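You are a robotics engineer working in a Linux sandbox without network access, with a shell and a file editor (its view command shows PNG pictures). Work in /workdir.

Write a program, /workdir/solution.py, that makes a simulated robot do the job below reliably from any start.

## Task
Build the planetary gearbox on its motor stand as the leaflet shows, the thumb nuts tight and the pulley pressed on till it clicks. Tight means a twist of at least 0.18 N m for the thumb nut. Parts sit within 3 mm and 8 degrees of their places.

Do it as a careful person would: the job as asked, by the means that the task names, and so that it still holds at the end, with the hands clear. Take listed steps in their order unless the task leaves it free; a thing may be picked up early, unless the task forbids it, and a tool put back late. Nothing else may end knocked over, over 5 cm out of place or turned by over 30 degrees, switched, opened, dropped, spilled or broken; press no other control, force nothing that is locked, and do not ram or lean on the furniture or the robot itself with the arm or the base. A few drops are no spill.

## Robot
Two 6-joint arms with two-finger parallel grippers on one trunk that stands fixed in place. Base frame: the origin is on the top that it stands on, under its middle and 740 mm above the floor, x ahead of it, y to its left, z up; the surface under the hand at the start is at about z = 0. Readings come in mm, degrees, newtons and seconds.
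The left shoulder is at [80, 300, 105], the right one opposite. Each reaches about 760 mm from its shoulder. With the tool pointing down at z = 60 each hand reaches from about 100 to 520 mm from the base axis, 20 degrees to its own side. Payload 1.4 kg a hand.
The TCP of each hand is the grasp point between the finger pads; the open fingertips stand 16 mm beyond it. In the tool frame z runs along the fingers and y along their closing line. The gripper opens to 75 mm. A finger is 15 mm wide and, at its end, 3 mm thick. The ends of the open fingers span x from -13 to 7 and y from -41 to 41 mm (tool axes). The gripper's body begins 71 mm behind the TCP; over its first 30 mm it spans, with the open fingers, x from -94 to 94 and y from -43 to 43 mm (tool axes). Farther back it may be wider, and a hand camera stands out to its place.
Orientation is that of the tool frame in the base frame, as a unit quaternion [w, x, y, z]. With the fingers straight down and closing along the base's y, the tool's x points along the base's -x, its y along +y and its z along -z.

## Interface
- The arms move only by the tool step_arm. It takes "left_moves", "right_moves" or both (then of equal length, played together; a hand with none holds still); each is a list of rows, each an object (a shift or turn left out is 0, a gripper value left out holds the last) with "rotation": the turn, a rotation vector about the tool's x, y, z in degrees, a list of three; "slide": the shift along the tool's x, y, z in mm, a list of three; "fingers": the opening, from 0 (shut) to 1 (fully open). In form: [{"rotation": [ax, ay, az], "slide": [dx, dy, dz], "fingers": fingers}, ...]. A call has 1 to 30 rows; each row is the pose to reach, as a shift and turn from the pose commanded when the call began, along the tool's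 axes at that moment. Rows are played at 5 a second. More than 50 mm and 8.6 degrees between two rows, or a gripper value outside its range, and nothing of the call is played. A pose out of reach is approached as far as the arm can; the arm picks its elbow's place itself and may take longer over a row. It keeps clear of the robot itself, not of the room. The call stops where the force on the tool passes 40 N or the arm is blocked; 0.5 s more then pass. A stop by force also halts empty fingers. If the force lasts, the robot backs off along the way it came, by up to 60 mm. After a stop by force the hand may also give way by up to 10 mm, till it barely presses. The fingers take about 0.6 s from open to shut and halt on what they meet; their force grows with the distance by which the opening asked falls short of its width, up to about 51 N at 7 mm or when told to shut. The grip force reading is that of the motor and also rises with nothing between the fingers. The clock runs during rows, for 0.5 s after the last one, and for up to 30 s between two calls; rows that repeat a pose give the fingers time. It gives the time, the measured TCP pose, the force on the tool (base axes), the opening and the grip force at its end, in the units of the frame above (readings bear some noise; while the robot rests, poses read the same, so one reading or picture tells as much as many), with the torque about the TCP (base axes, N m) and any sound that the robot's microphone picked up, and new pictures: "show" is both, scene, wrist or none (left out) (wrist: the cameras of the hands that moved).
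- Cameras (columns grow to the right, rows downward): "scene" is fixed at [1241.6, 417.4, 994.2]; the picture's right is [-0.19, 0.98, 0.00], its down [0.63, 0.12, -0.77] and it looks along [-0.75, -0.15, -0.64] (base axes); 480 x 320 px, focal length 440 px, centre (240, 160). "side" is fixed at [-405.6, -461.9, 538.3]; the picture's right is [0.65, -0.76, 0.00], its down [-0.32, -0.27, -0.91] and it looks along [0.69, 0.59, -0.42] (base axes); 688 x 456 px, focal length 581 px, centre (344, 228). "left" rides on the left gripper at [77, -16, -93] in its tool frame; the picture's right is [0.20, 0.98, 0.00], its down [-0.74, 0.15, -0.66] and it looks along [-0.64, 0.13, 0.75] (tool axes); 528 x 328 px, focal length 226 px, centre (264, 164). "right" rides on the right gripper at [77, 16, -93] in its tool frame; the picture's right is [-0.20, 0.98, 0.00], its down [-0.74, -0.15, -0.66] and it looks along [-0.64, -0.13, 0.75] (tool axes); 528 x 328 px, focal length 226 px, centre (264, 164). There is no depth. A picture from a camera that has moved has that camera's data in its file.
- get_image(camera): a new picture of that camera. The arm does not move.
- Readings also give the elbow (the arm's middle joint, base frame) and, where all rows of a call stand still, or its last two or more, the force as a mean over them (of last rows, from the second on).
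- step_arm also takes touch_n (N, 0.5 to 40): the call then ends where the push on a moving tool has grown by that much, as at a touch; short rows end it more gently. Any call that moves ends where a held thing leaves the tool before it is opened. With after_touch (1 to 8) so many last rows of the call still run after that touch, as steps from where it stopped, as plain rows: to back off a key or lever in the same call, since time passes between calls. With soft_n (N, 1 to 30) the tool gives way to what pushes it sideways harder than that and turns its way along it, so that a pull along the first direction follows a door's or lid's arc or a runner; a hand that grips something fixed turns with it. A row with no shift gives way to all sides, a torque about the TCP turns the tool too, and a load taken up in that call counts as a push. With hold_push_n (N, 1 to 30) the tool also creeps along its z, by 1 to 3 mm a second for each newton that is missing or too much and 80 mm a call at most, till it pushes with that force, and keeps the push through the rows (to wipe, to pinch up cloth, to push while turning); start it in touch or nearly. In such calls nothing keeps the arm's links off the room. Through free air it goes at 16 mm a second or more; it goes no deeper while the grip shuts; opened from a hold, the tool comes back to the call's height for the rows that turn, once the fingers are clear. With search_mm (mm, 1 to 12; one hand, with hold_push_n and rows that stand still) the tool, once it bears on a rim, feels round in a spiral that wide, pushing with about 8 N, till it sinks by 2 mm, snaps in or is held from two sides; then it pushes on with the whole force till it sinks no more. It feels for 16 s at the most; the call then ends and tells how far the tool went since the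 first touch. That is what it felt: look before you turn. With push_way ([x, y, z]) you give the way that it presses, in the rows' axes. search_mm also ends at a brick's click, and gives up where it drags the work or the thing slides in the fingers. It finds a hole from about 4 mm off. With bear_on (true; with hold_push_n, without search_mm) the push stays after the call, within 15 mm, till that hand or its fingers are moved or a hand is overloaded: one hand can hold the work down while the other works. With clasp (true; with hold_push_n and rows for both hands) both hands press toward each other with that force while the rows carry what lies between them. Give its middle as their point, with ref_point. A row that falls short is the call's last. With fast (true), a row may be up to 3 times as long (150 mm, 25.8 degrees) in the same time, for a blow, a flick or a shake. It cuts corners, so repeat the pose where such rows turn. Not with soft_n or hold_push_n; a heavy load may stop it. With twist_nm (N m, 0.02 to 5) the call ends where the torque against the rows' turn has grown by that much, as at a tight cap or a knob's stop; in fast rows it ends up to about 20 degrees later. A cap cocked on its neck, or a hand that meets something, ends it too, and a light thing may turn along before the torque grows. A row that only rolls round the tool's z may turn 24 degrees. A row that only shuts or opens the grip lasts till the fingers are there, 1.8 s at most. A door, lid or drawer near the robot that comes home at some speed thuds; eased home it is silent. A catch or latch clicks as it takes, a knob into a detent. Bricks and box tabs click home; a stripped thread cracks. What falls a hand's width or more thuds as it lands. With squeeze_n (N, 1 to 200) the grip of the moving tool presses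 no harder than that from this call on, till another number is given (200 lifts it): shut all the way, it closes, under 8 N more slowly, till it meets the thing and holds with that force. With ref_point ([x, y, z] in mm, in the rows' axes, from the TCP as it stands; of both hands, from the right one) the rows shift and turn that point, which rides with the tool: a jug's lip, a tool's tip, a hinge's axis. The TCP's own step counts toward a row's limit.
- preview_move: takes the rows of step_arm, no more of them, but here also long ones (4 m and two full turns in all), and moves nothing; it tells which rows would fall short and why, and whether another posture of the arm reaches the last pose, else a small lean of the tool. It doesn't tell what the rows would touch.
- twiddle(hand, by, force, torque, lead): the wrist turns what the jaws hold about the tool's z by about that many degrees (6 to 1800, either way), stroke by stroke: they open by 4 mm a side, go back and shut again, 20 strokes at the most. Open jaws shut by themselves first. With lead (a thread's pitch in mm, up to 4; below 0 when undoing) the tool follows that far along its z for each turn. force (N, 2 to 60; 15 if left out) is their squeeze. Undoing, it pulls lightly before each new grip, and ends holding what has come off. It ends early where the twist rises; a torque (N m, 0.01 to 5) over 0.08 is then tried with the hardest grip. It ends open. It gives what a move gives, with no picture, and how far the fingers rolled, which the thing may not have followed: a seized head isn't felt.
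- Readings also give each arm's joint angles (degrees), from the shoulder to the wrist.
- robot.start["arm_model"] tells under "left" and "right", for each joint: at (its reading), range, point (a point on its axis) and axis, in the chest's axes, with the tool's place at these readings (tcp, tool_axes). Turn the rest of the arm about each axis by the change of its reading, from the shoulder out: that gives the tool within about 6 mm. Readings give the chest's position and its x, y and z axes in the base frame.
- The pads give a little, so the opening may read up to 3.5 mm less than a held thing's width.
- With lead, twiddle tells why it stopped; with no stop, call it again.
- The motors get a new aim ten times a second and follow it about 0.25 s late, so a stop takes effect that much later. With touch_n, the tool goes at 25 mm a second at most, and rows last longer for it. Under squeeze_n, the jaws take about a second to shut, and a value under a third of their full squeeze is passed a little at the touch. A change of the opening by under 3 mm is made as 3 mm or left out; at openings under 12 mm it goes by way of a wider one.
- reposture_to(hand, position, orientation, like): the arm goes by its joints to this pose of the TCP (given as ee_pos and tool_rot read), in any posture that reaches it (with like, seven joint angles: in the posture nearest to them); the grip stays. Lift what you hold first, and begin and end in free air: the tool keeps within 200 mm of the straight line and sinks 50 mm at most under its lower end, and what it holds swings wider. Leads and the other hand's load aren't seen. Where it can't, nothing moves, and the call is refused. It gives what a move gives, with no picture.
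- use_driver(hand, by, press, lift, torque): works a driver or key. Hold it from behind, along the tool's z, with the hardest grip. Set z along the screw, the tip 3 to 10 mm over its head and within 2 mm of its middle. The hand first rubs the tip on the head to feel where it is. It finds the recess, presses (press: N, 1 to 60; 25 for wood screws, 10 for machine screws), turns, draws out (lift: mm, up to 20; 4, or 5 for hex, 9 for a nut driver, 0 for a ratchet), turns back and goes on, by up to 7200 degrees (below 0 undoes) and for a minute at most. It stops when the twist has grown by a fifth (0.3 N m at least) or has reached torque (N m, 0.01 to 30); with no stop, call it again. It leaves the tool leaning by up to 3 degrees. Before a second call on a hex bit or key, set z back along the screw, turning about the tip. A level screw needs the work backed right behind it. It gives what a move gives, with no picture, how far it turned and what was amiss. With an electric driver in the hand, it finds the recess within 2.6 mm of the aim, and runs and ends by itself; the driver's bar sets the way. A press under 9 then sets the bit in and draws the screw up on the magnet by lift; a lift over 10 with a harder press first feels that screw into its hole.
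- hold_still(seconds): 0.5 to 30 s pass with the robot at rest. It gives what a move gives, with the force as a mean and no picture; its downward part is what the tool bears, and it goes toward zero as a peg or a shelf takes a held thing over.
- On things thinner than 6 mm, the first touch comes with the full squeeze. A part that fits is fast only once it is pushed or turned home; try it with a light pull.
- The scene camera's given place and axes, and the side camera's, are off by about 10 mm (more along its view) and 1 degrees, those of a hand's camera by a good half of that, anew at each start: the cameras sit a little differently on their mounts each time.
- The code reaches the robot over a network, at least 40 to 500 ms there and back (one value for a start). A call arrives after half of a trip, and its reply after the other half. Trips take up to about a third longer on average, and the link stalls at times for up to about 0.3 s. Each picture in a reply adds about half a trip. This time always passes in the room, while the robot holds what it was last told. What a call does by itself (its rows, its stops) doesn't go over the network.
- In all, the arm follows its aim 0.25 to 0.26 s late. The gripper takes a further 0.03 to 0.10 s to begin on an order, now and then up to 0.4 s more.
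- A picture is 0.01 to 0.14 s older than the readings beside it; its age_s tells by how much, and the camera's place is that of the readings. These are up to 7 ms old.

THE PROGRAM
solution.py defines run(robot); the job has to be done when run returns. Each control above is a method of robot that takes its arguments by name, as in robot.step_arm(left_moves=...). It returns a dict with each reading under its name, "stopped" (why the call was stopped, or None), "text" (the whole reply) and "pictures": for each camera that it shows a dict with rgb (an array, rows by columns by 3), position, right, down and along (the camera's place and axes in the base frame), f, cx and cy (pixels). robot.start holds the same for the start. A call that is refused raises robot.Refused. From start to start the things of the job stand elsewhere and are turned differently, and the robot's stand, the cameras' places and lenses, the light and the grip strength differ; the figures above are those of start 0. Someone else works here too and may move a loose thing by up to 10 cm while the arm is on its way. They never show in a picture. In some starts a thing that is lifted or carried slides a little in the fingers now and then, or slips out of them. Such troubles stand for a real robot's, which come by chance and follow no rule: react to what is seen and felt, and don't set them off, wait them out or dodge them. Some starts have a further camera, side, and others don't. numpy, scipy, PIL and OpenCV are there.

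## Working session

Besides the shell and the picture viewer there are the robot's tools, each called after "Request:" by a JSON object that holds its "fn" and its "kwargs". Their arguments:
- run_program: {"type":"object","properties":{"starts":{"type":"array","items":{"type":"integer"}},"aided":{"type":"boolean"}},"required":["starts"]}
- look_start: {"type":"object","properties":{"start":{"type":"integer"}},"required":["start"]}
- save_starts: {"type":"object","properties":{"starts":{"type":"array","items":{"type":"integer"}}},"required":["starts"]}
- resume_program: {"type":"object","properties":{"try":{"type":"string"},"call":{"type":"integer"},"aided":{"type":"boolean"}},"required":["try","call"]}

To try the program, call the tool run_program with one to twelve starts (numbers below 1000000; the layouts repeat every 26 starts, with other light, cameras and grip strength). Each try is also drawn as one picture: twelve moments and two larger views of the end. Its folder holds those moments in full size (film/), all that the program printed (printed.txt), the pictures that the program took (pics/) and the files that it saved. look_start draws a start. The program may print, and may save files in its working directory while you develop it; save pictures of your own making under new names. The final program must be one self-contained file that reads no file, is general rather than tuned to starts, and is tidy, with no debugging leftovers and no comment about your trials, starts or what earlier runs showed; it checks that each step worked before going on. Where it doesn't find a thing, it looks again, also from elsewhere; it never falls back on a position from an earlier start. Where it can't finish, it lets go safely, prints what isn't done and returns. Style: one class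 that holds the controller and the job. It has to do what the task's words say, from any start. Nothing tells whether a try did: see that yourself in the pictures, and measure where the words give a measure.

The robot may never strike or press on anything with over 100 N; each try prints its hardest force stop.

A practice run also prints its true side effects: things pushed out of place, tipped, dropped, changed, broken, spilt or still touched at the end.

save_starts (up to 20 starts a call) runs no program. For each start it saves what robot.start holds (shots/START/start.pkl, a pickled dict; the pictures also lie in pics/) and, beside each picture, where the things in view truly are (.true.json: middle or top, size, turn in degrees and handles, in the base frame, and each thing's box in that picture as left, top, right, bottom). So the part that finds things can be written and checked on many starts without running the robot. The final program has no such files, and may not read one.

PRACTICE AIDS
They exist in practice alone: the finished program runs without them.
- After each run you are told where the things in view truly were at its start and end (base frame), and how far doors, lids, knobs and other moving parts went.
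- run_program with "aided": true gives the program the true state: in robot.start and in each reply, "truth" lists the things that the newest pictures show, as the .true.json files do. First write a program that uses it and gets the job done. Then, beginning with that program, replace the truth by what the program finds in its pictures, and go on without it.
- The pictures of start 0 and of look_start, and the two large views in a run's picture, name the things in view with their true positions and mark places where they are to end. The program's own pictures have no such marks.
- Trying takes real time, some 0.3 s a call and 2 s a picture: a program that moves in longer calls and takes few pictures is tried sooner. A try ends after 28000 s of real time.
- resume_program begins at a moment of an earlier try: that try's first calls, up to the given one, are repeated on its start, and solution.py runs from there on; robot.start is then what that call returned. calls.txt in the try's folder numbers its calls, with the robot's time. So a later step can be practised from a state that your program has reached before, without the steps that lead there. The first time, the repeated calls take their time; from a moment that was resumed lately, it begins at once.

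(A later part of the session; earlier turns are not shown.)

Request:
{"fn": "run_program", "kwargs": {"starts": [27,30,33,34,39,40,29,45,47,2605,2610], "aided": true}}

```text
start 27: the program ran to its end; ended at 1642 s after 849 calls; force stops 0; side effects: none; picture: runs/036_start27/film.png
truly, at the start (base frame, mm): gearbox motor stand middle [331.0, 153.0, 61.0], turned 114.0 degrees; planet carrier middle [253.0, 536.0, 12.0], turned 26.0 degrees; sun gear middle [206.0, 160.0, 7.0], turned 91.0 degrees; planet gear middle [135.0, -35.0, 7.0], turned -115.0 degrees; planet gear middle [149.0, -220.0, 7.0], turned -5.0 degrees; planet gear middle [449.0, -128.0, 7.0], turned 22.0 degrees; ring gear middle [473.0, 332.0, 12.0], turned -104.0 degrees; geared carrier plate middle [418.0, 656.0, 12.0], turned -168.0 degrees; planet carrier middle [386.0, 472.0, 12.0], turned 170.0 degrees; planet gear middle [325.0, 299.0, 7.0], turned -119.0 degrees; planet gear middle [121.0, 42.0, 7.0], turned -85.0 degrees; planet gear middle [494.0, -19.0, 7.0], turned -109.0 degrees; ring gear middle [257.0, 397.0, 12.0], turned -179.0 degrees; output plate middle [244.0, 664.0, 18.0], turned 148.0 degrees; gearbox cover middle [385.0, -25.0, 7.0], turned -87.0 degrees; ball bearing middle [49.0, -90.0, 5.0], turned -70.0 degrees
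truly, at the end (base frame, mm): gearbox motor stand middle [332.0, 154.0, 61.0], turned 122.0 degrees; planet carrier middle [334.0, 163.0, 68.0], turned 1.0 degrees; sun gear middle [326.0, 162.0, 68.0], turned -120.0 degrees; planet gear middle [312.0, 136.0, 68.0], turned -57.0 degrees; planet gear middle [356.0, 163.0, 91.0], turned 152.0 degrees; planet gear middle [310.0, 188.0, 91.0], turned 34.0 degrees; ring gear middle [330.0, 157.0, 93.0], turned 122.0 degrees; geared carrier plate middle [323.0, 169.0, 87.0], turned 120.0 degrees; planet carrier middle [322.0, 169.0, 91.0], turned 122.0 degrees; planet gear middle [356.0, 163.0, 68.0], turned -116.0 degrees; planet gear middle [312.0, 188.0, 68.0], turned -88.0 degrees; planet gear middle [312.0, 136.0, 91.0], turned -27.0 degrees; ring gear middle [320.0, 163.0, 68.0], turned 2.0 degrees; output plate middle [323.0, 156.0, 116.0], turned -118.0 degrees; gearbox cover middle [330.0, 168.0, 111.0], turned -118.0 degrees; ball bearing middle [326.0, 162.0, 114.0], turned -73.0 degrees
 61.0 y-14 t0) plan(15.6 25.1 84.0 y-15 t0) plan(-29.5 0.2 84.0 y-13 t0) ring(0.4 -0.1 80.0 y-0 t0) gear(0.5 0.1 75.0 y58 t0) carr(1.4 -0.2 79.0 y-60 t0) plan(15.6 25.1 61.0 y-13 t0) plan(-28.9 1.1 61.0 y-15 t0) plan(15.7 -25.7 84.0 y-14 t0) ring(-0.2 0.2 56.0 y0 t0) outp(0.3 -0.1 98.0 y-60 t0) cove(0.8 0.1 105.0 y0 t0) bear(0.5 -0.8 110.0 y0 t0)
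== 18 call 797 t=1545 real 5693 cpu 151
  grasp pulley right at [ 352. -226.] cost 8.7 tilt 10 direct False q [ 15.   9. 114.  46.  89.  -1.]
    width 37.8 inhand [ 1.12  0.05  0.35 -0.11 -0.37 -0.15]
  grasp pulley left at [141.  11.] cost 1.1 tilt 10 direct True q [ 73.   9. 114.  48.  91.  -3.]
    width 38.5 inhand [ 0.07 -0.29 -0.44 -0.14 -0.07  0.15]
   look 284 BAD ['planet 0.28 c1.00 s1 e0.4 x1.4']
    #830 line up [-0.3   0.82 17.31  0.19 -0.03  0.3 ] 
   look 286 BAD ['planet 0.28 c1.00 s0 e0.4 x1.4']
    #832 line up [-0.82  1.18 17.72  0.26  0.27 -0.03] 
    #834 line up [ 0.17 -1.15 17.4   0.05 -0.11  0.17] 
    #836 line up [-0.54  0.28 17.22 -0.08  0.23 -0.06] 
    #837 sink 9.2 [ 0.02 -0.74  9.4  -0.17 -0.13 -0.03] 
    #838 sink 6.0 [ 0.27  0.04  6.3  -0.06  0.01  0.21] 
    #840 press [0.4, -0.6, 17.1] [328.8 167.6 136.8]  
   #841 t=1631 step_arm {'heard': 'snap'}
    #841 press [-0.6, 0.3, 23.7] [328.  168.1 134.7]  
   look 289 BAD ['planet 0.26 c1.00 s0 e0.3 x1.6']
    #843 seen [-0.03  0.41 -1.33  0.31  0.02  0.09] 
   look 290 BAD ['planet 0.27 c1.00 s0 e0.4 x1.4']
    #847 free [-0.05  0.54 -1.17  0.09  0.21  0.24] 
  TRUE stand [326.44 162.9 ] -58.0 carr(0.1 0.0 56.0 y59 t0) sun(0.5 -0.8 61.0 y-2 t0) plan(15.2 -26.5 61.0 y-14 t0) plan(15.6 25.1 84.0 y-15 t0) plan(-30.0 -0.6 84.0 y-13 t0) ring(0.4 -0.1 80.0 y-0 t0) gear(0.5 0.1 75.0 y58 t0) carr(-0.0 -0.5 79.0 y-60 t0) plan(15.6 25.1 61.0 y-13 t0) plan(-28.9 1.1 61.0 y-15 t0) plan(15.2 -26.5 84.0 y-14 t0) ring(-0.2 0.2 56.0 y0 t0) outp(0.3 -0.1 98.0 y-60 t0) cove(0.8 0.1 105.0 y0 t0) bear(0.5 -0.8 110.0 y0 t0)
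== 19 call 847 t=1638 real 5951 cpu 156
The gearbox is built.
  TRUE stand [326.44 162.9 ] -58.0 carr(0.1 0.0 56.0 y59 t0) sun(0.5 -0.8 61.0 y-2 t0) plan(15.2 -26.5 61.0 y-14 t0) plan(15.6 25.1 84.0 y-15 t0) plan(-30.0 -0.6 84.0 y-13 t0) ring(0.4 -0.1 80.0 y-0 t0) gear(0.5 0.1 75.0 y58 t0) carr(-0.0 -0.5 79.0 y-60 t0) plan(15.6 25.1 61.0 y-13 t0) plan(-28.9 1.1 61.0 y-15 t0) plan(15.2 -26.5 84.0 y-14 t0) ring(-0.2 0.2 56.0 y0 t0) outp(0.3 -0.1 98.0 y-60 t0) cove(0.8 0.1 105.0 y0 t0) bear(0.5 -0.8 110.0 y0 t0)
END built 19 real 6224

start 30: the program ran to its end; ended at 1750 s after 806 calls; force stops 0; side effects: gb nut0 is still touched; picture: runs/036_start30/film.png
truly, at the start (base frame, mm): gearbox motor stand middle [251.0, 210.0, 61.0], turned 40.0 degrees; planet carrier middle [412.0, 671.0, 12.0], turned 51.0 degrees; sun gear middle [358.0, -307.0, 7.0], turned -28.0 degrees; planet gear middle [397.0, -142.0, 7.0], turned 147.0 degrees; planet gear middle [265.0, 60.0, 7.0], turned 4.0 degrees; planet gear middle [499.0, -141.0, 7.0], turned -55.0 degrees; ring gear middle [439.0, 205.0, 12.0], turned -165.0 degrees; geared carrier plate middle [389.0, 544.0, 12.0], turned -6.0 degrees; planet carrier middle [319.0, 375.0, 12.0], turned 31.0 degrees; planet gear middle [63.0, 87.0, 7.0], turned -85.0 degrees; planet gear middle [305.0, -232.0, 7.0], turned -131.0 degrees; planet gear middle [164.0, -260.0, 7.0], turned -61.0 degrees; ring gear middle [170.0, 407.0, 12.0], turned -90.0 degrees; output plate middle [271.0, 600.0, 18.0], turned -138.0 degrees; gearbox cover middle [457.0, -23.0, 7.0], turned -6.0 degrees; ball bearing middle [345.0, 51.0, 5.0], turned -62.0 degrees
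truly, at the end (base frame, mm): gearbox motor stand middle [198.0, 239.0, 61.0], turned -29.0 degrees; planet carrier middle [214.0, 229.0, 91.0], turned -28.0 degrees; sun gear middle [207.0, 233.0, 68.0], turned -23.0 degrees; planet gear middle [206.0, 263.0, 91.0], turned 88.0 degrees; planet gear middle [234.0, 219.0, 68.0], turned 56.0 degrees; planet gear middle [182.0, 217.0, 91.0], turned 180.0 degrees; ring gear middle [213.0, 237.0, 68.0], turned -150.0 degrees; geared carrier plate middle [200.0, 229.0, 87.0], turned -147.0 degrees; planet carrier middle [213.0, 230.0, 68.0], turned -28.0 degrees; planet gear middle [206.0, 263.0, 68.0], turned 175.0 degrees; planet gear middle [182.0, 217.0, 68.0], turned 147.0 degrees; planet gear middle [233.0, 219.0, 91.0], turned 28.0 degrees; ring gear middle [207.0, 227.0, 93.0], turned 91.0 degrees; output plate middle [207.0, 241.0, 116.0], turned 92.0 degrees; gearbox cover middle [207.0, 227.0, 111.0], turned 90.0 degrees; ball bearing middle [345.0, 51.0, 5.0], turned -62.0 degrees
.3', 'planet 0.09 c1.00 s0 e0.2 x1.3']
    #806 seen [ 0.27 -0.99 13.27 -0.25  0.08 -0.74] 
  TRUE stand [207.18 233.91] 151.0 carr(-0.8 1.1 79.0 y-59 t0) sun(-0.3 0.9 61.0 y6 t0) plan(15.1 -24.9 84.0 y12 t0) plan(-30.7 0.0 61.0 y10 t0) plan(13.8 27.0 84.0 y14 t0) ring(-0.2 0.0 56.0 y-1 t0) gear(0.4 1.2 75.0 y-58 t0) carr(0.5 0.7 56.0 y-59 t0) plan(15.1 -24.9 61.0 y9 t0) plan(13.8 27.0 61.0 y11 t0) plan(-29.8 0.5 84.0 y12 t0) ring(0.1 0.5 80.0 y0 t0) outp(-0.3 0.3 98.0 y-59 t0) cove(-0.0 0.4 105.0 y-1 t0)
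== fail4 call 806 t=1750 real 9575 cpu 167
Traceback (most recent call last):
  File "solution.py", line 1638, in insert
    raise RuntimeError('the %s does not go into its seat' % part.kind)
RuntimeError: the nut does not go into its seat
Traceback (most recent call last):
  File "solution.py", line 1996, in install
    try: Job.install(s,seat)
         ~~~~~~~~~~~^^^^^^^^
  File "solution.py", line 1812, in install
    self.insert(next((arm for arm in self.arms if arm.load), None) or self.fetch(seat), seat)
    ~~~~~~~~~~~^^^^^^^^^^^^^^^^^^^^^^^^^^^^^^^^^^^^^^^^^^^^^^^^^^^^^^^^^^^^^^^^^^^^^^^^^^^^^^
  File "solution.py", line 1638, in insert
    raise RuntimeError('the %s does not go into its seat' % part.kind)
RuntimeError: the nut does not go into its seat

During handling of the above exception, another exception occurred:

Traceback (most recent call last):
  File "solution.py", line 1991, in f
    try: action()
         ~~~~~~^^
  File "solution.py", line 1881, in <lambda>
    return self.persist('Step %d (%s)' % (len(self.built), self.seat.kind), lambda: self.install(self.seat), 8)
                                                                                    ~~~~~~~~~~~~^^^^^^^^^^^
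  File "solution.py", line 1999, in install
    if time.time()-getattr(s,'t0',1e18)>LIMIT+600: traceback.print_exc(file=sys.stdout,limit=-1); raise TimeoutError
                                                                                                  ^^^^^^^^^^^^^^^^^^
TimeoutError
== end call 806 t=1750 real 9575 cpu 167
  TRUE stand [207.18 233.91] 151.0 carr(-0.8 1.1 79.0 y-59 t0) sun(-0.3 0.9 61.0 y6 t0) plan(15.1 -24.9 84.0 y12 t0) plan(-30.7 0.0 61.0 y10 t0) plan(13.8 27.0 84.0 y14 t0) ring(-0.2 0.0 56.0 y-1 t0) gear(0.4 1.2 75.0 y-58 t0) carr(0.5 0.7 56.0 y-59 t0) plan(15.1 -24.9 61.0 y9 t0) plan(13.8 27.0 61.0 y11 t0) plan(-29.8 0.5 84.0 y12 t0) ring(0.1 0.5 80.0 y0 t0) outp(-0.3 0.3 98.0 y-59 t0) cove(-0.0 0.4 105.0 y-1 t0)
END built 16 real 9842

start 33: the program ran to its end; ended at 1755 s after 930 calls; force stops 0; side effects: none; picture: runs/036_start33/film.png
truly, at the start (base frame, mm): gearbox motor stand middle [439.0, 138.0, 61.0], turned -172.0 degrees; planet carrier middle [148.0, 398.0, 12.0], turned 59.0 degrees; sun gear middle [478.0, -360.0, 7.0], turned -115.0 degrees; planet gear middle [229.0, -189.0, 7.0], turned 40.0 degrees; planet gear middle [290.0, 105.0, 7.0], turned -155.0 degrees; planet gear middle [251.0, -400.0, 7.0], turned 86.0 degrees; ring gear middle [429.0, 336.0, 12.0], turned -93.0 degrees; geared carrier plate middle [140.0, 524.0, 12.0], turned 108.0 degrees; planet carrier middle [350.0, 461.0, 12.0], turned 89.0 degrees; planet gear middle [208.0, 110.0, 7.0], turned -177.0 degrees; planet gear middle [284.0, -300.0, 7.0], turned -21.0 degrees; planet gear middle [415.0, -129.0, 7.0], turned -114.0 degrees; ring gear middle [291.0, 276.0, 12.0], turned -90.0 degrees; output plate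 middle [454.0, 472.0, 18.0], turned -106.0 degrees; gearbox cover middle [543.0, -43.0, 7.0], turned -40.0 degrees; ball bearing middle [153.0, 5.0, 5.0], turned -28.0 degrees
truly, at the end (base frame, mm): gearbox motor stand middle [437.0, 141.0, 61.0], turned -159.0 degrees; planet carrier middle [434.0, 132.0, 68.0], turned -37.0 degrees; sun gear middle [427.0, 137.0, 68.0], turned -33.0 degrees; planet gear middle [400.0, 125.0, 68.0], turned 107.0 degrees; planet gear middle [452.0, 118.0, 68.0], turned -164.0 degrees; planet gear middle [431.0, 166.0, 91.0], turned -99.0 degrees; ring gear middle [422.0, 140.0, 93.0], turned -39.0 degrees; geared carrier plate middle [434.0, 132.0, 87.0], turned -36.0 degrees; planet carrier middle [428.0, 143.0, 91.0], turned 82.0 degrees; planet gear middle [431.0, 166.0, 68.0], turned -41.0 degrees; planet gear middle [399.0, 125.0, 91.0], turned 139.0 degrees; planet gear middle [451.0, 117.0, 91.0], turned -10.0 degrees; ring gear middle [422.0, 141.0, 68.0], turned -39.0 degrees; output plate middle [420.0, 133.0, 116.0], turned -158.0 degrees; gearbox cover middle [426.0, 130.0, 111.0], turned 81.0 degrees; ball bearing middle [427.0, 136.0, 114.0], turned 22.0 degrees
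4]
    #893 press [0.1, -0.2, 17.3] [430.3 130.8 141.2]  
    #894 press [0.4, 0.8, 22.4] [429.8 131.9 132.5]  
    #895 press [-1.9, 0.9, 27.2] [429.5 130.8 127.2]  
    #896 press [-3.1, 1.6, 30.0] [429.7 131.  126.8]  
    #897 press [-4.2, 1.8, 31.7] [429.6 130.6 126.1]  
    #900 pushed [-0.26 -0.09  0.03 -0.05 -0.1   0.  ] true [-0.34 -0.25  0.    0.73]
  TRUE stand [427.2  137.24] 21.0 carr(0.5 -1.0 56.0 y-58 t0) sun(-0.3 -0.2 61.0 y6 t0) plan(-29.8 -1.7 61.0 y11 t0) plan(16.3 -26.8 61.0 y10 t0) plan(14.4 24.2 84.0 y15 t0) ring(-0.6 -1.2 80.0 y0 t0) gear(0.4 -1.0 75.0 y-57 t0) carr(0.2 -1.9 79.0 y-58 t0) plan(14.2 26.4 61.0 y13 t0) plan(-30.1 -2.6 84.0 y13 t0) plan(15.9 -27.8 84.0 y14 t0) ring(-0.3 -0.3 56.0 y0 t0) outp(-0.7 -1.1 98.0 y-58 t0) cove(-0.5 -0.7 105.0 y-0 t0) bear(-0.6 -1.1 110.0 y-0 t0)
== 18 call 900 t=1700 real 6906 cpu 144
  grasp pulley left at [ 118. -160.] cost 5.1 tilt 15 direct True q [73. 55. 45. 82. 76. 68.]
    width 37.9 inhand [-1.45  0.04  0.97 -0.1  -0.23  0.35]
    #915 line up [-0.42  1.22 17.27  0.26 -0.23  0.13] 
    #917 line up [-0.38  0.55 18.44  0.36 -0.1   0.7 ] 
    #918 sink 10.0 [ 0.8   0.18 10.33 -0.04 -0.08  0.11] 
    #919 sink 6.0 [ 0.25  0.44  5.44 -0.22 -0.07  0.04] 
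    #921 press [-3.0, -0.8, 15.6] [425.3 137.8 134.9]  
   #922 t=1744 step_arm {'heard': 'snap'}
    #922 press [-3.9, 1.5, 21.8] [424.8 137.4 132.5]  
    #924 seen [ 0.47  0.41 -1.48  0.11 -0.35  0.04] 
    #928 free [ 0.38  0.52 -1.3   0.14 -0.74  0.  ] 
  TRUE stand [427.2  137.24] 21.0 carr(0.5 -1.0 56.0 y-58 t0) sun(-0.3 -0.2 61.0 y6 t0) plan(-29.8 -1.7 61.0 y11 t0) plan(16.3 -26.8 61.0 y10 t0) plan(13.9 25.5 84.0 y15 t0) ring(-0.6 -1.2 80.0 y0 t0) gear(0.4 -1.0 75.0 y-57 t0) carr(-0.8 -1.5 79.0 y-59 t0) plan(13.9 25.5 61.0 y13 t0) plan(-30.7 -1.3 84.0 y13 t0) plan(15.0 -27.4 84.0 y14 t0) ring(-0.3 -0.3 56.0 y0 t0) outp(-0.7 -1.2 98.0 y-59 t0) cove(-0.5 -0.7 105.0 y-0 t0) bear(-0.6 -1.1 110.0 y-0 t0)
== 19 call 928 t=1750 real 7176 cpu 148
The gearbox is built.
  TRUE stand [427.2  137.24] 21.0 carr(0.5 -1.0 56.0 y-58 t0) sun(-0.3 -0.2 61.0 y6 t0) plan(-29.8 -1.7 61.0 y11 t0) plan(16.3 -26.8 61.0 y10 t0) plan(13.9 25.5 84.0 y15 t0) ring(-0.6 -1.2 80.0 y0 t0) gear(0.4 -1.0 75.0 y-57 t0) carr(-0.8 -1.5 79.0 y-59 t0) plan(13.9 25.5 61.0 y13 t0) plan(-30.7 -1.3 84.0 y13 t0) plan(15.0 -27.4 84.0 y14 t0) ring(-0.3 -0.3 56.0 y0 t0) outp(-0.7 -1.2 98.0 y-59 t0) cove(-0.5 -0.7 105.0 y-0 t0) bear(-0.6 -1.1 110.0 y-0 t0)
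END built 19 real 7408

start 34: the program ran to its end; ended at 887 s after 388 calls; force stops 0; side effects: gearbox leaflet is still touched; picture: runs/036_start34/film.png
truly, at the start (base frame, mm): gearbox motor stand middle [226.0, -12.0, 61.0], turned -19.0 degrees; planet carrier middle [550.0, -21.0, 12.0], turned 6.0 degrees; sun gear middle [30.0, 163.0, 7.0], turned 150.0 degrees; planet gear middle [-30.0, -293.0, 7.0], turned -41.0 degrees; planet gear middle [235.0, -137.0, 7.0], turned -82.0 degrees; planet gear middle [-92.0, -36.0, 7.0], turned -86.0 degrees; ring gear middle [398.0, -140.0, 12.0], turned 170.0 degrees; geared carrier plate middle [386.0, 175.0, 12.0], turned 44.0 degrees; planet carrier middle [651.0, -20.0, 12.0], turned -145.0 degrees; planet gear middle [140.0, 146.0, 7.0], turned 10.0 degrees; planet gear middle [-167.0, -20.0, 7.0], turned -83.0 degrees; planet gear middle [-266.0, -114.0, 7.0], turned 76.0 degrees; ring gear middle [391.0, 17.0, 12.0], turned -180.0 degrees; output plate middle [546.0, 196.0, 18.0], turned 126.0 degrees; gearbox cover middle [-32.0, -151.0, 7.0], turned -160.0 degrees; ball bearing middle [92.0, -120.0, 5.0], turned -148.0 degrees
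truly, at the end (base frame, mm): gearbox motor stand middle [226.0, -12.0, 61.0], turned -20.0 degrees; planet carrier middle [234.0, -9.0, 68.0], turned 102.0 degrees; sun gear middle [235.0, -16.0, 68.0], turned -15.0 degrees; planet gear middle [-30.0, -293.0, 7.0], turned -41.0 degrees; planet gear middle [264.0, -25.0, 68.0], turned -83.0 degrees; planet gear middle [213.0, -35.0, 91.0], turned -49.0 degrees; ring gear middle [240.0, -12.0, 68.0], turned -140.0 degrees; geared carrier plate middle [243.0, -18.0, 87.0], turned -17.0 degrees; planet carrier middle [230.0, -20.0, 91.0], turned -138.0 degrees; planet gear middle [229.0, 13.0, 68.0], turned 8.0 degrees; planet gear middle [213.0, -36.0, 68.0], turned 159.0 degrees; planet gear middle [230.0, 14.0, 91.0], turned 40.0 degrees; ring gear middle [391.0, 17.0, 12.0], turned -180.0 degrees; output plate middle [546.0, 196.0, 18.0], turned 126.0 degrees; gearbox cover middle [-32.0, -151.0, 7.0], turned -160.0 degrees; ball bearing middle [92.0, -120.0, 5.0], turned -148.0 degrees
87 -15.59] 160.0 carr(0.0 0.8 56.0 y-58 t0) sun(0.7 0.7 61.0 y5 t0) plan(-29.7 -0.8 61.0 y12 t0) plan(14.8 26.1 84.0 y-14 t0) ring(0.6 0.8 56.0 y-0 t0) gear(-0.0 0.2 75.0 y-57 t0) carr(0.5 -0.5 79.0 y-58 t0) plan(16.2 -24.5 61.0 y13 t0) plan(14.5 27.0 61.0 y14 t0) plan(15.6 -25.8 84.0 y15 t0)
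== fail7 call 374 t=866 real 1369 cpu 111
Step 11 (planet): the planet is out of reach.
   look 123 BAD ['planet 0.28 c1.00 s0 e0.2 x1.1']
  TRUE stand [235.87 -15.59] 160.0 carr(0.0 0.8 56.0 y-58 t0) sun(0.7 0.7 61.0 y5 t0) plan(-29.7 -0.8 61.0 y12 t0) plan(14.8 26.1 84.0 y-14 t0) ring(0.6 0.8 56.0 y-0 t0) gear(-0.0 0.2 75.0 y-57 t0) carr(0.5 -0.5 79.0 y-58 t0) plan(16.2 -24.5 61.0 y13 t0) plan(14.5 27.0 61.0 y14 t0) plan(15.6 -25.8 84.0 y15 t0)
== fail8 call 377 t=869 real 1373 cpu 112
Step 11 (planet): the planet is out of reach.
   look 124 BAD ['planet 0.28 c1.00 s0 e0.2 x1.1']
  TRUE stand [235.87 -15.59] 160.0 carr(0.0 0.8 56.0 y-58 t0) sun(0.7 0.7 61.0 y5 t0) plan(-29.7 -0.8 61.0 y12 t0) plan(14.8 26.1 84.0 y-14 t0) ring(0.6 0.8 56.0 y-0 t0) gear(-0.0 0.2 75.0 y-57 t0) carr(0.5 -0.5 79.0 y-58 t0) plan(16.2 -24.5 61.0 y13 t0) plan(14.5 27.0 61.0 y14 t0) plan(15.6 -25.8 84.0 y15 t0)
== fail9 call 380 t=873 real 1378 cpu 113
Step 11 (planet): the planet is out of reach.
   look 125 BAD ['planet 0.28 c1.00 s1 e0.2 x1.0']
  TRUE stand [235.87 -15.59] 160.0 carr(0.0 0.8 56.0 y-58 t0) sun(0.7 0.7 61.0 y5 t0) plan(-29.7 -0.8 61.0 y12 t0) plan(14.8 26.1 84.0 y-14 t0) ring(0.6 0.8 56.0 y-0 t0) gear(-0.0 0.2 75.0 y-57 t0) carr(0.5 -0.5 79.0 y-58 t0) plan(16.2 -24.5 61.0 y13 t0) plan(14.5 27.0 61.0 y14 t0) plan(15.6 -25.8 84.0 y15 t0)
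== fail10 call 383 t=877 real 1382 cpu 114
Step 11 (planet): the planet is out of reach.
  TRUE stand [235.87 -15.59] 160.0 carr(0.0 0.8 56.0 y-58 t0) sun(0.7 0.7 61.0 y5 t0) plan(-29.7 -0.8 61.0 y12 t0) plan(14.8 26.1 84.0 y-14 t0) ring(0.6 0.8 56.0 y-0 t0) gear(-0.0 0.2 75.0 y-57 t0) carr(0.5 -0.5 79.0 y-58 t0) plan(16.2 -24.5 61.0 y13 t0) plan(14.5 27.0 61.0 y14 t0) plan(15.6 -25.8 84.0 y15 t0)
== end call 386 t=881 real 1386 cpu 114
Not done: planet, ring, output plate, cover, nut, nut, nut, bearing, pulley.
  TRUE stand [235.87 -15.59] 160.0 carr(0.0 0.8 56.0 y-58 t0) sun(0.7 0.7 61.0 y5 t0) plan(-29.7 -0.8 61.0 y12 t0) plan(14.8 26.1 84.0 y-14 t0) ring(0.6 0.8 56.0 y-0 t0) gear(-0.0 0.2 75.0 y-57 t0) carr(0.5 -0.5 79.0 y-58 t0) plan(16.2 -24.5 61.0 y13 t0) plan(14.5 27.0 61.0 y14 t0) plan(15.6 -25.8 84.0 y15 t0)
END built 10 real 1616

start 39: the program ran to its end; ended at 1794 s after 920 calls; force stops 1, the hardest at 40 N; side effects: none; picture: runs/036_start39/film.png
truly, at the start (base frame, mm): gearbox motor stand middle [314.0, 146.0, 61.0], turned -66.0 degrees; planet carrier middle [567.0, 312.0, 12.0], turned -118.0 degrees; sun gear middle [229.0, -87.0, 7.0], turned 152.0 degrees; planet gear middle [216.0, 235.0, 7.0], turned 87.0 degrees; planet gear middle [129.0, -19.0, 7.0], turned -37.0 degrees; planet gear middle [192.0, 7.0, 7.0], turned 32.0 degrees; ring gear middle [509.0, 196.0, 12.0], turned -130.0 degrees; geared carrier plate middle [436.0, 487.0, 12.0], turned -63.0 degrees; planet carrier middle [684.0, 365.0, 12.0], turned 94.0 degrees; planet gear middle [114.0, -150.0, 7.0], turned -174.0 degrees; planet gear middle [49.0, 110.0, 7.0], turned -129.0 degrees; planet gear middle [-52.0, -179.0, 7.0], turned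 -91.0 degrees; ring gear middle [278.0, 364.0, 12.0], turned -162.0 degrees; output plate middle [599.0, 445.0, 18.0], turned 24.0 degrees; gearbox cover middle [378.0, -93.0, 7.0], turned 45.0 degrees; ball bearing middle [171.0, -326.0, 5.0], turned 30.0 degrees
truly, at the end (base frame, mm): gearbox motor stand middle [309.0, 142.0, 61.0], turned -53.0 degrees; planet carrier middle [309.0, 132.0, 68.0], turned -171.0 degrees; sun gear middle [316.0, 133.0, 68.0], turned -107.0 degrees; planet gear middle [335.0, 110.0, 68.0], turned 5.0 degrees; planet gear middle [286.0, 128.0, 91.0], turned -53.0 degrees; planet gear middle [327.0, 161.0, 68.0], turned 6.0 degrees; ring gear middle [322.0, 133.0, 93.0], turned -173.0 degrees; geared carrier plate middle [309.0, 131.0, 87.0], turned -171.0 degrees; planet carrier middle [308.0, 131.0, 91.0], turned -173.0 degrees; planet gear middle [334.0, 109.0, 91.0], turned -114.0 degrees; planet gear middle [286.0, 128.0, 68.0], turned 63.0 degrees; planet gear middle [327.0, 160.0, 91.0], turned -23.0 degrees; ring gear middle [322.0, 134.0, 68.0], turned -173.0 degrees; output plate middle [320.0, 126.0, 116.0], turned -53.0 degrees; gearbox cover middle [312.0, 138.0, 111.0], turned -53.0 degrees; ball bearing middle [315.0, 132.0, 114.0], turned 155.0 degrees
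N'}
   #902 t=1763 step_arm {'stops so far': '1, the hardest at 40 N'}
   #903 t=1765 step_arm {'stops so far': '1, the hardest at 40 N'}
   look 326 BAD ['planet 0.27 c1.00 s0 e0.2 x1.5']
   #905 t=1769 step_arm {'stops so far': '1, the hardest at 40 N'}
   look 327 BAD ['planet 0.29 c1.00 s0 e0.2 x1.5']
    #906 line up [ 0.33  0.39 13.59 -0.41 -0.   -0.3 ] 
   #907 t=1774 step_arm {'stops so far': '1, the hardest at 40 N'}
   look 328 BAD ['planet 0.30 c1.00 s0 e0.2 x1.5']
    #908 line up [ 0.58  0.27 20.54  0.13  0.22 -0.38] 
   #909 t=1777 step_arm {'stops so far': '1, the hardest at 40 N'}
    #909 sink 10.0 [-1.07 -0.56 10.95  0.11 -0.04  0.25] 
   #910 t=1780 step_arm {'stops so far': '1, the hardest at 40 N'}
    #910 sink 6.0 [-0.02 -0.07  3.63 -0.47 -0.11  0.23] 
   #911 t=1781 step_arm {'stops so far': '1, the hardest at 40 N'}
   #912 t=1782 step_arm {'heard': 'snap', 'stops so far': '1, the hardest at 40 N'}
    #912 press [-0.9, -1.5, 17.1] [316.8 124.8 135. ]  
   #913 t=1784 step_arm {'stops so far': '1, the hardest at 40 N'}
    #914 seen [ 0.11  0.54 -1.2   0.08 -0.05  0.23] 
   #915 t=1785 step_arm {'stops so far': '1, the hardest at 40 N'}
   #916 t=1786 step_arm {'stops so far': '1, the hardest at 40 N'}
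   #917 t=1789 step_arm {'stops so far': '1, the hardest at 40 N'}
    #918 free [ 0.06  0.52 -1.22  0.5   0.33 -0.1 ] 
  TRUE stand [315.32 133.61] 127.0 carr(-1.0 -0.6 56.0 y-58 t0) sun(-0.9 -0.2 61.0 y6 t0) plan(-30.7 -1.5 61.0 y13 t0) plan(13.2 26.8 84.0 y15 t0) plan(14.8 -25.8 61.0 y14 t0) ring(-1.3 0.7 80.0 y-0 t0) gear(-1.8 -0.0 75.0 y-58 t0) carr(-1.4 0.9 79.0 y-60 t0) plan(-30.9 -0.1 84.0 y14 t0) plan(13.2 26.8 61.0 y11 t0) plan(14.0 -25.2 84.0 y15 t0) ring(-0.5 0.1 56.0 y-0 t0) outp(-1.4 0.8 98.0 y-60 t0) cove(-1.0 0.0 105.0 y-0 t0) bear(-1.1 1.2 110.0 y-0 t0)
== 19 call 918 t=1789 real 6723 cpu 187
   #919 t=1791 step_arm {'stops so far': '1, the hardest at 40 N'}
   #920 t=1794 step_arm {'stops so far': '1, the hardest at 40 N'}
The gearbox is built.
  TRUE stand [315.32 133.61] 127.0 carr(-1.0 -0.6 56.0 y-58 t0) sun(-0.9 -0.2 61.0 y6 t0) plan(-30.7 -1.5 61.0 y13 t0) plan(13.2 26.8 84.0 y15 t0) plan(14.8 -25.8 61.0 y14 t0) ring(-1.3 0.7 80.0 y-0 t0) gear(-1.8 -0.0 75.0 y-58 t0) carr(-1.4 0.9 79.0 y-60 t0) plan(-30.9 -0.1 84.0 y14 t0) plan(13.2 26.8 61.0 y11 t0) plan(14.0 -25.2 84.0 y15 t0) ring(-0.5 0.1 56.0 y-0 t0) outp(-1.4 0.8 98.0 y-60 t0) cove(-1.0 0.0 105.0 y-0 t0) bear(-1.1 1.2 110.0 y-0 t0)
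END built 19 real 7062

start 40: the program ran to its end; ended at 1605 s after 765 calls; force stops 0; side effects: none; picture: runs/036_start40/film.png
truly, at the start (base frame, mm): gearbox motor stand middle [395.0, 227.0, 61.0], turned 166.0 degrees; planet carrier middle [382.0, 539.0, 12.0], turned 97.0 degrees; sun gear middle [644.0, 35.0, 7.0], turned 141.0 degrees; planet gear middle [375.0, -245.0, 7.0], turned 90.0 degrees; planet gear middle [83.0, -83.0, 7.0], turned -68.0 degrees; planet gear middle [216.0, 171.0, 7.0], turned 134.0 degrees; ring gear middle [430.0, 401.0, 12.0], turned -87.0 degrees; geared carrier plate middle [216.0, 255.0, 12.0], turned -112.0 degrees; planet carrier middle [481.0, 534.0, 12.0], turned -25.0 degrees; planet gear middle [116.0, 142.0, 7.0], turned 156.0 degrees; planet gear middle [267.0, -36.0, 7.0], turned 104.0 degrees; planet gear middle [574.0, -23.0, 7.0], turned -12.0 degrees; ring gear middle [283.0, 391.0, 12.0], turned -90.0 degrees; output plate middle [141.0, 428.0, 18.0], turned 125.0 degrees; gearbox cover middle [343.0, 65.0, 7.0], turned -85.0 degrees; ball bearing middle [163.0, -43.0, 5.0], turned 82.0 degrees
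truly, at the end (base frame, mm): gearbox motor stand middle [388.0, 226.0, 61.0], turned 161.0 degrees; planet carrier middle [382.0, 235.0, 68.0], turned 55.0 degrees; planet gear middle [348.0, 234.0, 91.0], turned 77.0 degrees; planet gear middle [398.0, 250.0, 91.0], turned -26.0 degrees; ring gear middle [377.0, 236.0, 93.0], turned -79.0 degrees; geared carrier plate middle [380.0, 222.0, 87.0], turned -65.0 degrees; planet carrier middle [379.0, 221.0, 91.0], turned -72.0 degrees; planet gear middle [347.0, 232.0, 68.0], turned 163.0 degrees; planet gear middle [390.0, 202.0, 68.0], turned 133.0 degrees; planet gear middle [386.0, 200.0, 91.0], turned -25.0 degrees; ring gear middle [376.0, 236.0, 68.0], turned -80.0 degrees; output plate middle [380.0, 221.0, 116.0], turned -72.0 degrees; gearbox cover middle [377.0, 236.0, 111.0], turned -79.0 degrees; ball bearing middle [163.0, -43.0, 5.0], turned 82.0 degrees; thumb nut middle [334.0, 192.0, 117.0], turned -38.0 degrees; thumb nut middle [433.0, 210.0, 117.0], turned 177.0 degrees
, 161.0, 0)]
    #725 stroke 170 [-0.  -1.2  0.6]  true [([387.0, 226.0, 61.0], 161.0, 0)]
    #727 stroke 0 [ 0.   1.2 -1.3]  true [([387.0, 226.0, 61.0], 161.0, 0)]
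    #729 stroke 170 [-0.5 -2.2 -1.2]  true [([387.0, 226.0, 61.0], 161.0, 0)]
    #731 stroke 0 [-0.7 -0.8  0.2]  true [([387.0, 226.0, 61.0], 161.0, 0)]
   look 249 BAD ['planet 0.29 c1.00 s0 e0.3 x1.6']
    #733 stroke 170 [-0.6 -0.   0.3]  true [([387.0, 226.0, 61.0], 161.0, 0)]
    #735 stroke 0 [-0.8 -0.   0.7]  true [([387.0, 226.0, 61.0], 161.0, 0)]
   look 251 BAD ['planet 0.30 c1.00 s0 e0.3 x1.6']
    #737 stroke 170 [ 0.1 -0.8 -0.2]  true [([387.0, 226.0, 61.0], 161.0, 0)]
    #739 stroke 0 [ 0.9  0.7 -0.2]  true [([387.0, 226.0, 61.0], 161.0, 0)]
   look 253 BAD ['planet 0.28 c1.00 s0 e0.3 x1.6']
    #741 stroke 170 [-0.1 -0.8 -0.4]  true [([387.0, 226.0, 61.0], 161.0, 0)]
    #743 stroke 0 [0.2 0.5 0.5]  true [([387.0, 226.0, 61.0], 161.0, 0)]
   look 255 BAD ['planet 0.29 c1.00 s0 e0.3 x1.6']
    #745 stroke 170 [-0.1 -1.3  0.2]  true [([387.0, 226.0, 61.0], 161.0, 0)]
    #747 stroke 0 [-0.9  1.2 -0.2]  true [([387.0, 226.0, 61.0], 161.0, 0)]
   look 257 BAD ['planet 0.25 c1.00 s0 e0.3 x1.6']
    #749 stroke 170 [-0.2  1.1 -0.2]  true [([387.0, 226.0, 61.0], 161.0, 0)]
    #751 stroke 0 [-0.5 -0.7  0.2]  true [([387.0, 226.0, 61.0], 161.0, 0)]
   look 259 BAD ['planet 0.23 c1.00 s0 e0.3 x1.6']
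    #753 stroke 170 [ 0.5  4.3 -0.9]  true [([388.0, 226.0, 61.0], 160.0, 0)]
    #760 twists [0.0, 0.3, 0.4, 0.35]  true [([388.0, 226.0, 61.0], 161.0, 0)]
  TRUE stand [378.07 229.42] -19.0 carr(-0.2 -0.7 56.0 y-46 t0) sun(0.1 -0.4 61.0 y-4 t0) plan(-29.9 -5.5 84.0 y-9 t0) plan(12.1 25.9 84.0 y8 t0) plan(8.0 28.8 61.0 y-14 t0) ring(0.1 0.2 80.0 y0 t0) gear(-1.0 -1.0 75.0 y-46 t0) carr(-0.9 -1.7 79.0 y-53 t0) plan(-30.2 -7.7 61.0 y-13 t0) plan(20.2 -22.0 61.0 y-13 t0) plan(17.1 -25.2 84.0 y9 t0) ring(-1.0 -0.1 56.0 y-1 t0) outp(0.1 -1.3 98.0 y-53 t0) cove(0.1 0.2 105.0 y0 t0)
== 17 call 763 t=1601 real 8915 cpu 139
TIME
Not done: bearing, pulley.
  TRUE stand [378.07 229.42] -19.0 carr(-0.2 -0.7 56.0 y-46 t0) sun(0.1 -0.4 61.0 y-4 t0) plan(-29.9 -5.5 84.0 y-9 t0) plan(12.1 25.9 84.0 y8 t0) plan(8.0 28.8 61.0 y-14 t0) ring(0.1 0.2 80.0 y0 t0) gear(-1.0 -1.0 75.0 y-46 t0) carr(-0.9 -1.7 79.0 y-53 t0) plan(-30.2 -7.7 61.0 y-13 t0) plan(20.2 -22.0 61.0 y-13 t0) plan(17.1 -25.2 84.0 y9 t0) ring(-1.0 -0.1 56.0 y-1 t0) outp(0.1 -1.3 98.0 y-53 t0) cove(0.1 0.2 105.0 y0 t0)
END built 17 real 9143

start 29: the program ran to its end; ended at 1629 s after 788 calls; force stops 0; side effects: none; picture: runs/036_start29/film.png
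truly, at the start (base frame, mm): gearbox motor stand middle [202.0, -173.0, 61.0], turned -38.0 degrees; planet carrier middle [543.0, -396.0, 12.0], turned -35.0 degrees; sun gear middle [343.0, 16.0, 7.0], turned 12.0 degrees; planet gear middle [222.0, -73.0, 7.0], turned 23.0 degrees; planet gear middle [406.0, -134.0, 7.0], turned -60.0 degrees; planet gear middle [-30.0, 224.0, 7.0], turned 73.0 degrees; ring gear middle [322.0, -388.0, 12.0], turned 130.0 degrees; geared carrier plate middle [641.0, -348.0, 12.0], turned -4.0 degrees; planet carrier middle [595.0, -489.0, 12.0], turned -162.0 degrees; planet gear middle [-88.0, -72.0, 7.0], turned 138.0 degrees; planet gear middle [-9.0, 116.0, 7.0], turned -2.0 degrees; planet gear middle [262.0, -11.0, 7.0], turned 95.0 degrees; ring gear middle [478.0, -213.0, 12.0], turned 142.0 degrees; output plate middle [429.0, -485.0, 18.0], turned 167.0 degrees; gearbox cover middle [99.0, -119.0, 7.0], turned -138.0 degrees; ball bearing middle [226.0, 204.0, 5.0], turned 165.0 degrees
truly, at the end (base frame, mm): gearbox motor stand middle [211.0, -178.0, 61.0], turned -38.0 degrees; planet carrier middle [225.0, -189.0, 91.0], turned -37.0 degrees; sun gear middle [219.0, -184.0, 68.0], turned 84.0 degrees; planet gear middle [192.0, -196.0, 68.0], turned -43.0 degrees; planet gear middle [223.0, -154.0, 68.0], turned 81.0 degrees; planet gear middle [243.0, -202.0, 91.0], turned 23.0 degrees; ring gear middle [225.0, -182.0, 68.0], turned -158.0 degrees; geared carrier plate middle [220.0, -177.0, 87.0], turned 83.0 degrees; planet carrier middle [225.0, -189.0, 68.0], turned -37.0 degrees; planet gear middle [223.0, -155.0, 91.0], turned 50.0 degrees; planet gear middle [192.0, -196.0, 91.0], turned 22.0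 degrees; planet gear middle [243.0, -203.0, 68.0], turned 52.0 degrees; ring gear middle [226.0, -182.0, 93.0], turned -158.0 degrees; output plate middle [225.0, -189.0, 116.0], turned -37.0 degrees; gearbox cover middle [226.0, -182.0, 111.0], turned -158.0 degrees; ball bearing middle [220.0, -185.0, 114.0], turned 120.0 degrees
2 56.0 y-59 t0) plan(14.4 -26.1 84.0 y13 t0) plan(14.4 25.9 84.0 y-15 t0) plan(-29.5 -0.8 61.0 y-15 t0) ring(-0.5 -0.5 80.0 y0 t0) outp(-0.6 -0.6 98.0 y-60 t0) cove(-0.5 -0.5 105.0 y0 t0) bear(-0.9 -0.0 110.0 y0 t0)
== 18 call 757 t=1570 real 6969 cpu 161
  grasp pulley right at [129.  29.] cost 1.0 tilt 10 direct True q [ 77.  16. 104.  51.  92.  18.]
    width 37.7 inhand [ 0.04 -0.14 -0.32 -0.08 -0.07 -0.16]
   look 263 BAD ['ring 0.21 c0.94 s8 e0.2 x1.2', 'planet 0.21 c1.00 s1 e0.5 x1.3', 'planet 0.18 c1.00 s0 e0.2 x1.2']
   look 264 BAD ['ring 0.20 c0.93 s11 e0.2 x1.3', 'planet 0.21 c1.00 s1 e0.4 x1.4', 'planet 0.17 c1.00 s0 e0.2 x1.2']
    #772 line up [ 0.27 -1.06 16.93 -0.44  0.03 -0.07] 
   look 265 BAD ['ring 0.25 c0.97 s9 e0.2 x1.3', 'planet 0.18 c1.00 s1 e0.4 x1.4', 'planet 0.16 c1.00 s0 e0.2 x1.2']
    #774 line up [-1.15  0.09 17.6   1.72 -0.8   0.13] 
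   look 266 BAD ['planet 0.22 c1.00 s0 e0.4 x1.4', 'planet 0.19 c1.00 s0 e0.2 x1.2']
    #776 line up [ 0.49  0.13 18.11  0.09  0.04  0.1 ] 
    #777 sink 10.0 [ 0.11  0.07 10.31  0.1  -0.12  0.08] 
    #778 sink 6.0 [ 0.06  0.71  6.07 -0.07  0.03  0.19] 
   #780 t=1618 step_arm {'heard': 'snap'}
    #780 press [-0.6, 0.9, 15.9] [ 218.6 -189.3  137.5]  
   look 267 BAD ['ring 0.28 c0.91 s2 e0.2 x1.4', 'planet 0.14 c1.00 s1 e0.4 x1.5']
    #782 seen [ 0.05  0.35 -1.43  0.53 -0.47 -0.02] 
   look 268 BAD ['planet 0.17 c1.00 s1 e0.4 x1.3', 'planet 0.16 c1.00 s0 e0.2 x1.2']
    #786 free [-0.02  0.28 -1.38  0.7  -0.34  0.07] 
  TRUE stand [ 219.27 -184.46] 142.0 carr(0.2 0.2 79.0 y-59 t0) sun(0.5 -0.2 61.0 y2 t0) plan(14.4 25.9 61.0 y10 t0) plan(15.8 -26.3 61.0 y14 t0) plan(-29.5 -0.8 84.0 y-14 t0) ring(0.3 0.2 56.0 y0 t0) gear(0.2 0.1 75.0 y-59 t0) carr(0.2 0.2 56.0 y-59 t0) plan(15.2 -25.5 84.0 y13 t0) plan(14.4 25.9 84.0 y-15 t0) plan(-30.1 -0.0 61.0 y-15 t0) ring(-0.5 -0.5 80.0 y0 t0) outp(0.2 0.2 98.0 y-59 t0) cove(-0.5 -0.5 105.0 y0 t0) bear(-0.9 -0.0 110.0 y0 t0)
== 19 call 786 t=1625 real 7266 cpu 165
The gearbox is built.
  TRUE stand [ 219.27 -184.46] 142.0 carr(0.2 0.2 79.0 y-59 t0) sun(0.5 -0.2 61.0 y2 t0) plan(14.4 25.9 61.0 y10 t0) plan(15.8 -26.3 61.0 y14 t0) plan(-29.5 -0.8 84.0 y-14 t0) ring(0.3 0.2 56.0 y0 t0) gear(0.2 0.1 75.0 y-59 t0) carr(0.2 0.2 56.0 y-59 t0) plan(15.2 -25.5 84.0 y13 t0) plan(14.4 25.9 84.0 y-15 t0) plan(-30.1 -0.0 61.0 y-15 t0) ring(-0.5 -0.5 80.0 y0 t0) outp(0.2 0.2 98.0 y-59 t0) cove(-0.5 -0.5 105.0 y0 t0) bear(-0.9 -0.0 110.0 y0 t0)
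END built 19 real 7532

start 45: the program ran to its end; ended at 1792 s after 928 calls; force stops 1, the hardest at 40 N; side effects: none; picture: runs/036_start45/film.png
truly, at the start (base frame, mm): gearbox motor stand middle [437.0, 212.0, 61.0], turned -72.0 degrees; planet carrier middle [444.0, 516.0, 12.0], turned 165.0 degrees; sun gear middle [242.0, -207.0, 7.0], turned -137.0 degrees; planet gear middle [278.0, 154.0, 7.0], turned 86.0 degrees; planet gear middle [301.0, 60.0, 7.0], turned -8.0 degrees; planet gear middle [235.0, -52.0, 7.0], turned 27.0 degrees; ring gear middle [426.0, 382.0, 12.0], turned -167.0 degrees; geared carrier plate middle [196.0, 223.0, 12.0], turned 136.0 degrees; planet carrier middle [447.0, 686.0, 12.0], turned 80.0 degrees; planet gear middle [188.0, 51.0, 7.0], turned -83.0 degrees; planet gear middle [452.0, -176.0, 7.0], turned 113.0 degrees; planet gear middle [185.0, 131.0, 7.0], turned -13.0 degrees; ring gear middle [190.0, 462.0, 12.0], turned -73.0 degrees; output plate middle [213.0, 636.0, 18.0], turned 19.0 degrees; gearbox cover middle [484.0, 49.0, 7.0], turned -98.0 degrees; ball bearing middle [326.0, -207.0, 5.0], turned 36.0 degrees
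truly, at the end (base frame, mm): gearbox motor stand middle [430.0, 208.0, 61.0], turned -62.0 degrees; planet carrier middle [439.0, 205.0, 68.0], turned 59.0 degrees; sun gear middle [435.0, 198.0, 68.0], turned -62.0 degrees; planet gear middle [449.0, 172.0, 68.0], turned 59.0 degrees; planet gear middle [450.0, 224.0, 91.0], turned 58.0 degrees; planet gear middle [405.0, 199.0, 91.0], turned 57.0 degrees; ring gear middle [442.0, 198.0, 68.0], turned 178.0 degrees; geared carrier plate middle [427.0, 199.0, 87.0], turned 179.0 degrees; planet carrier middle [438.0, 205.0, 91.0], turned 60.0 degrees; planet gear middle [451.0, 224.0, 68.0], turned 56.0 degrees; planet gear middle [450.0, 173.0, 91.0], turned -180.0 degrees; planet gear middle [405.0, 199.0, 68.0], turned 30.0 degrees; ring gear middle [432.0, 205.0, 93.0], turned -62.0 degrees; output plate middle [438.0, 192.0, 116.0], turned -60.0 degrees; gearbox cover middle [432.0, 204.0, 111.0], turned -62.0 degrees; ball bearing middle [434.0, 198.0, 114.0], turned 87.0 degrees
tep_arm {'stops so far': '1, the hardest at 40 N'}
   #910 t=1759 step_arm {'stops so far': '1, the hardest at 40 N'}
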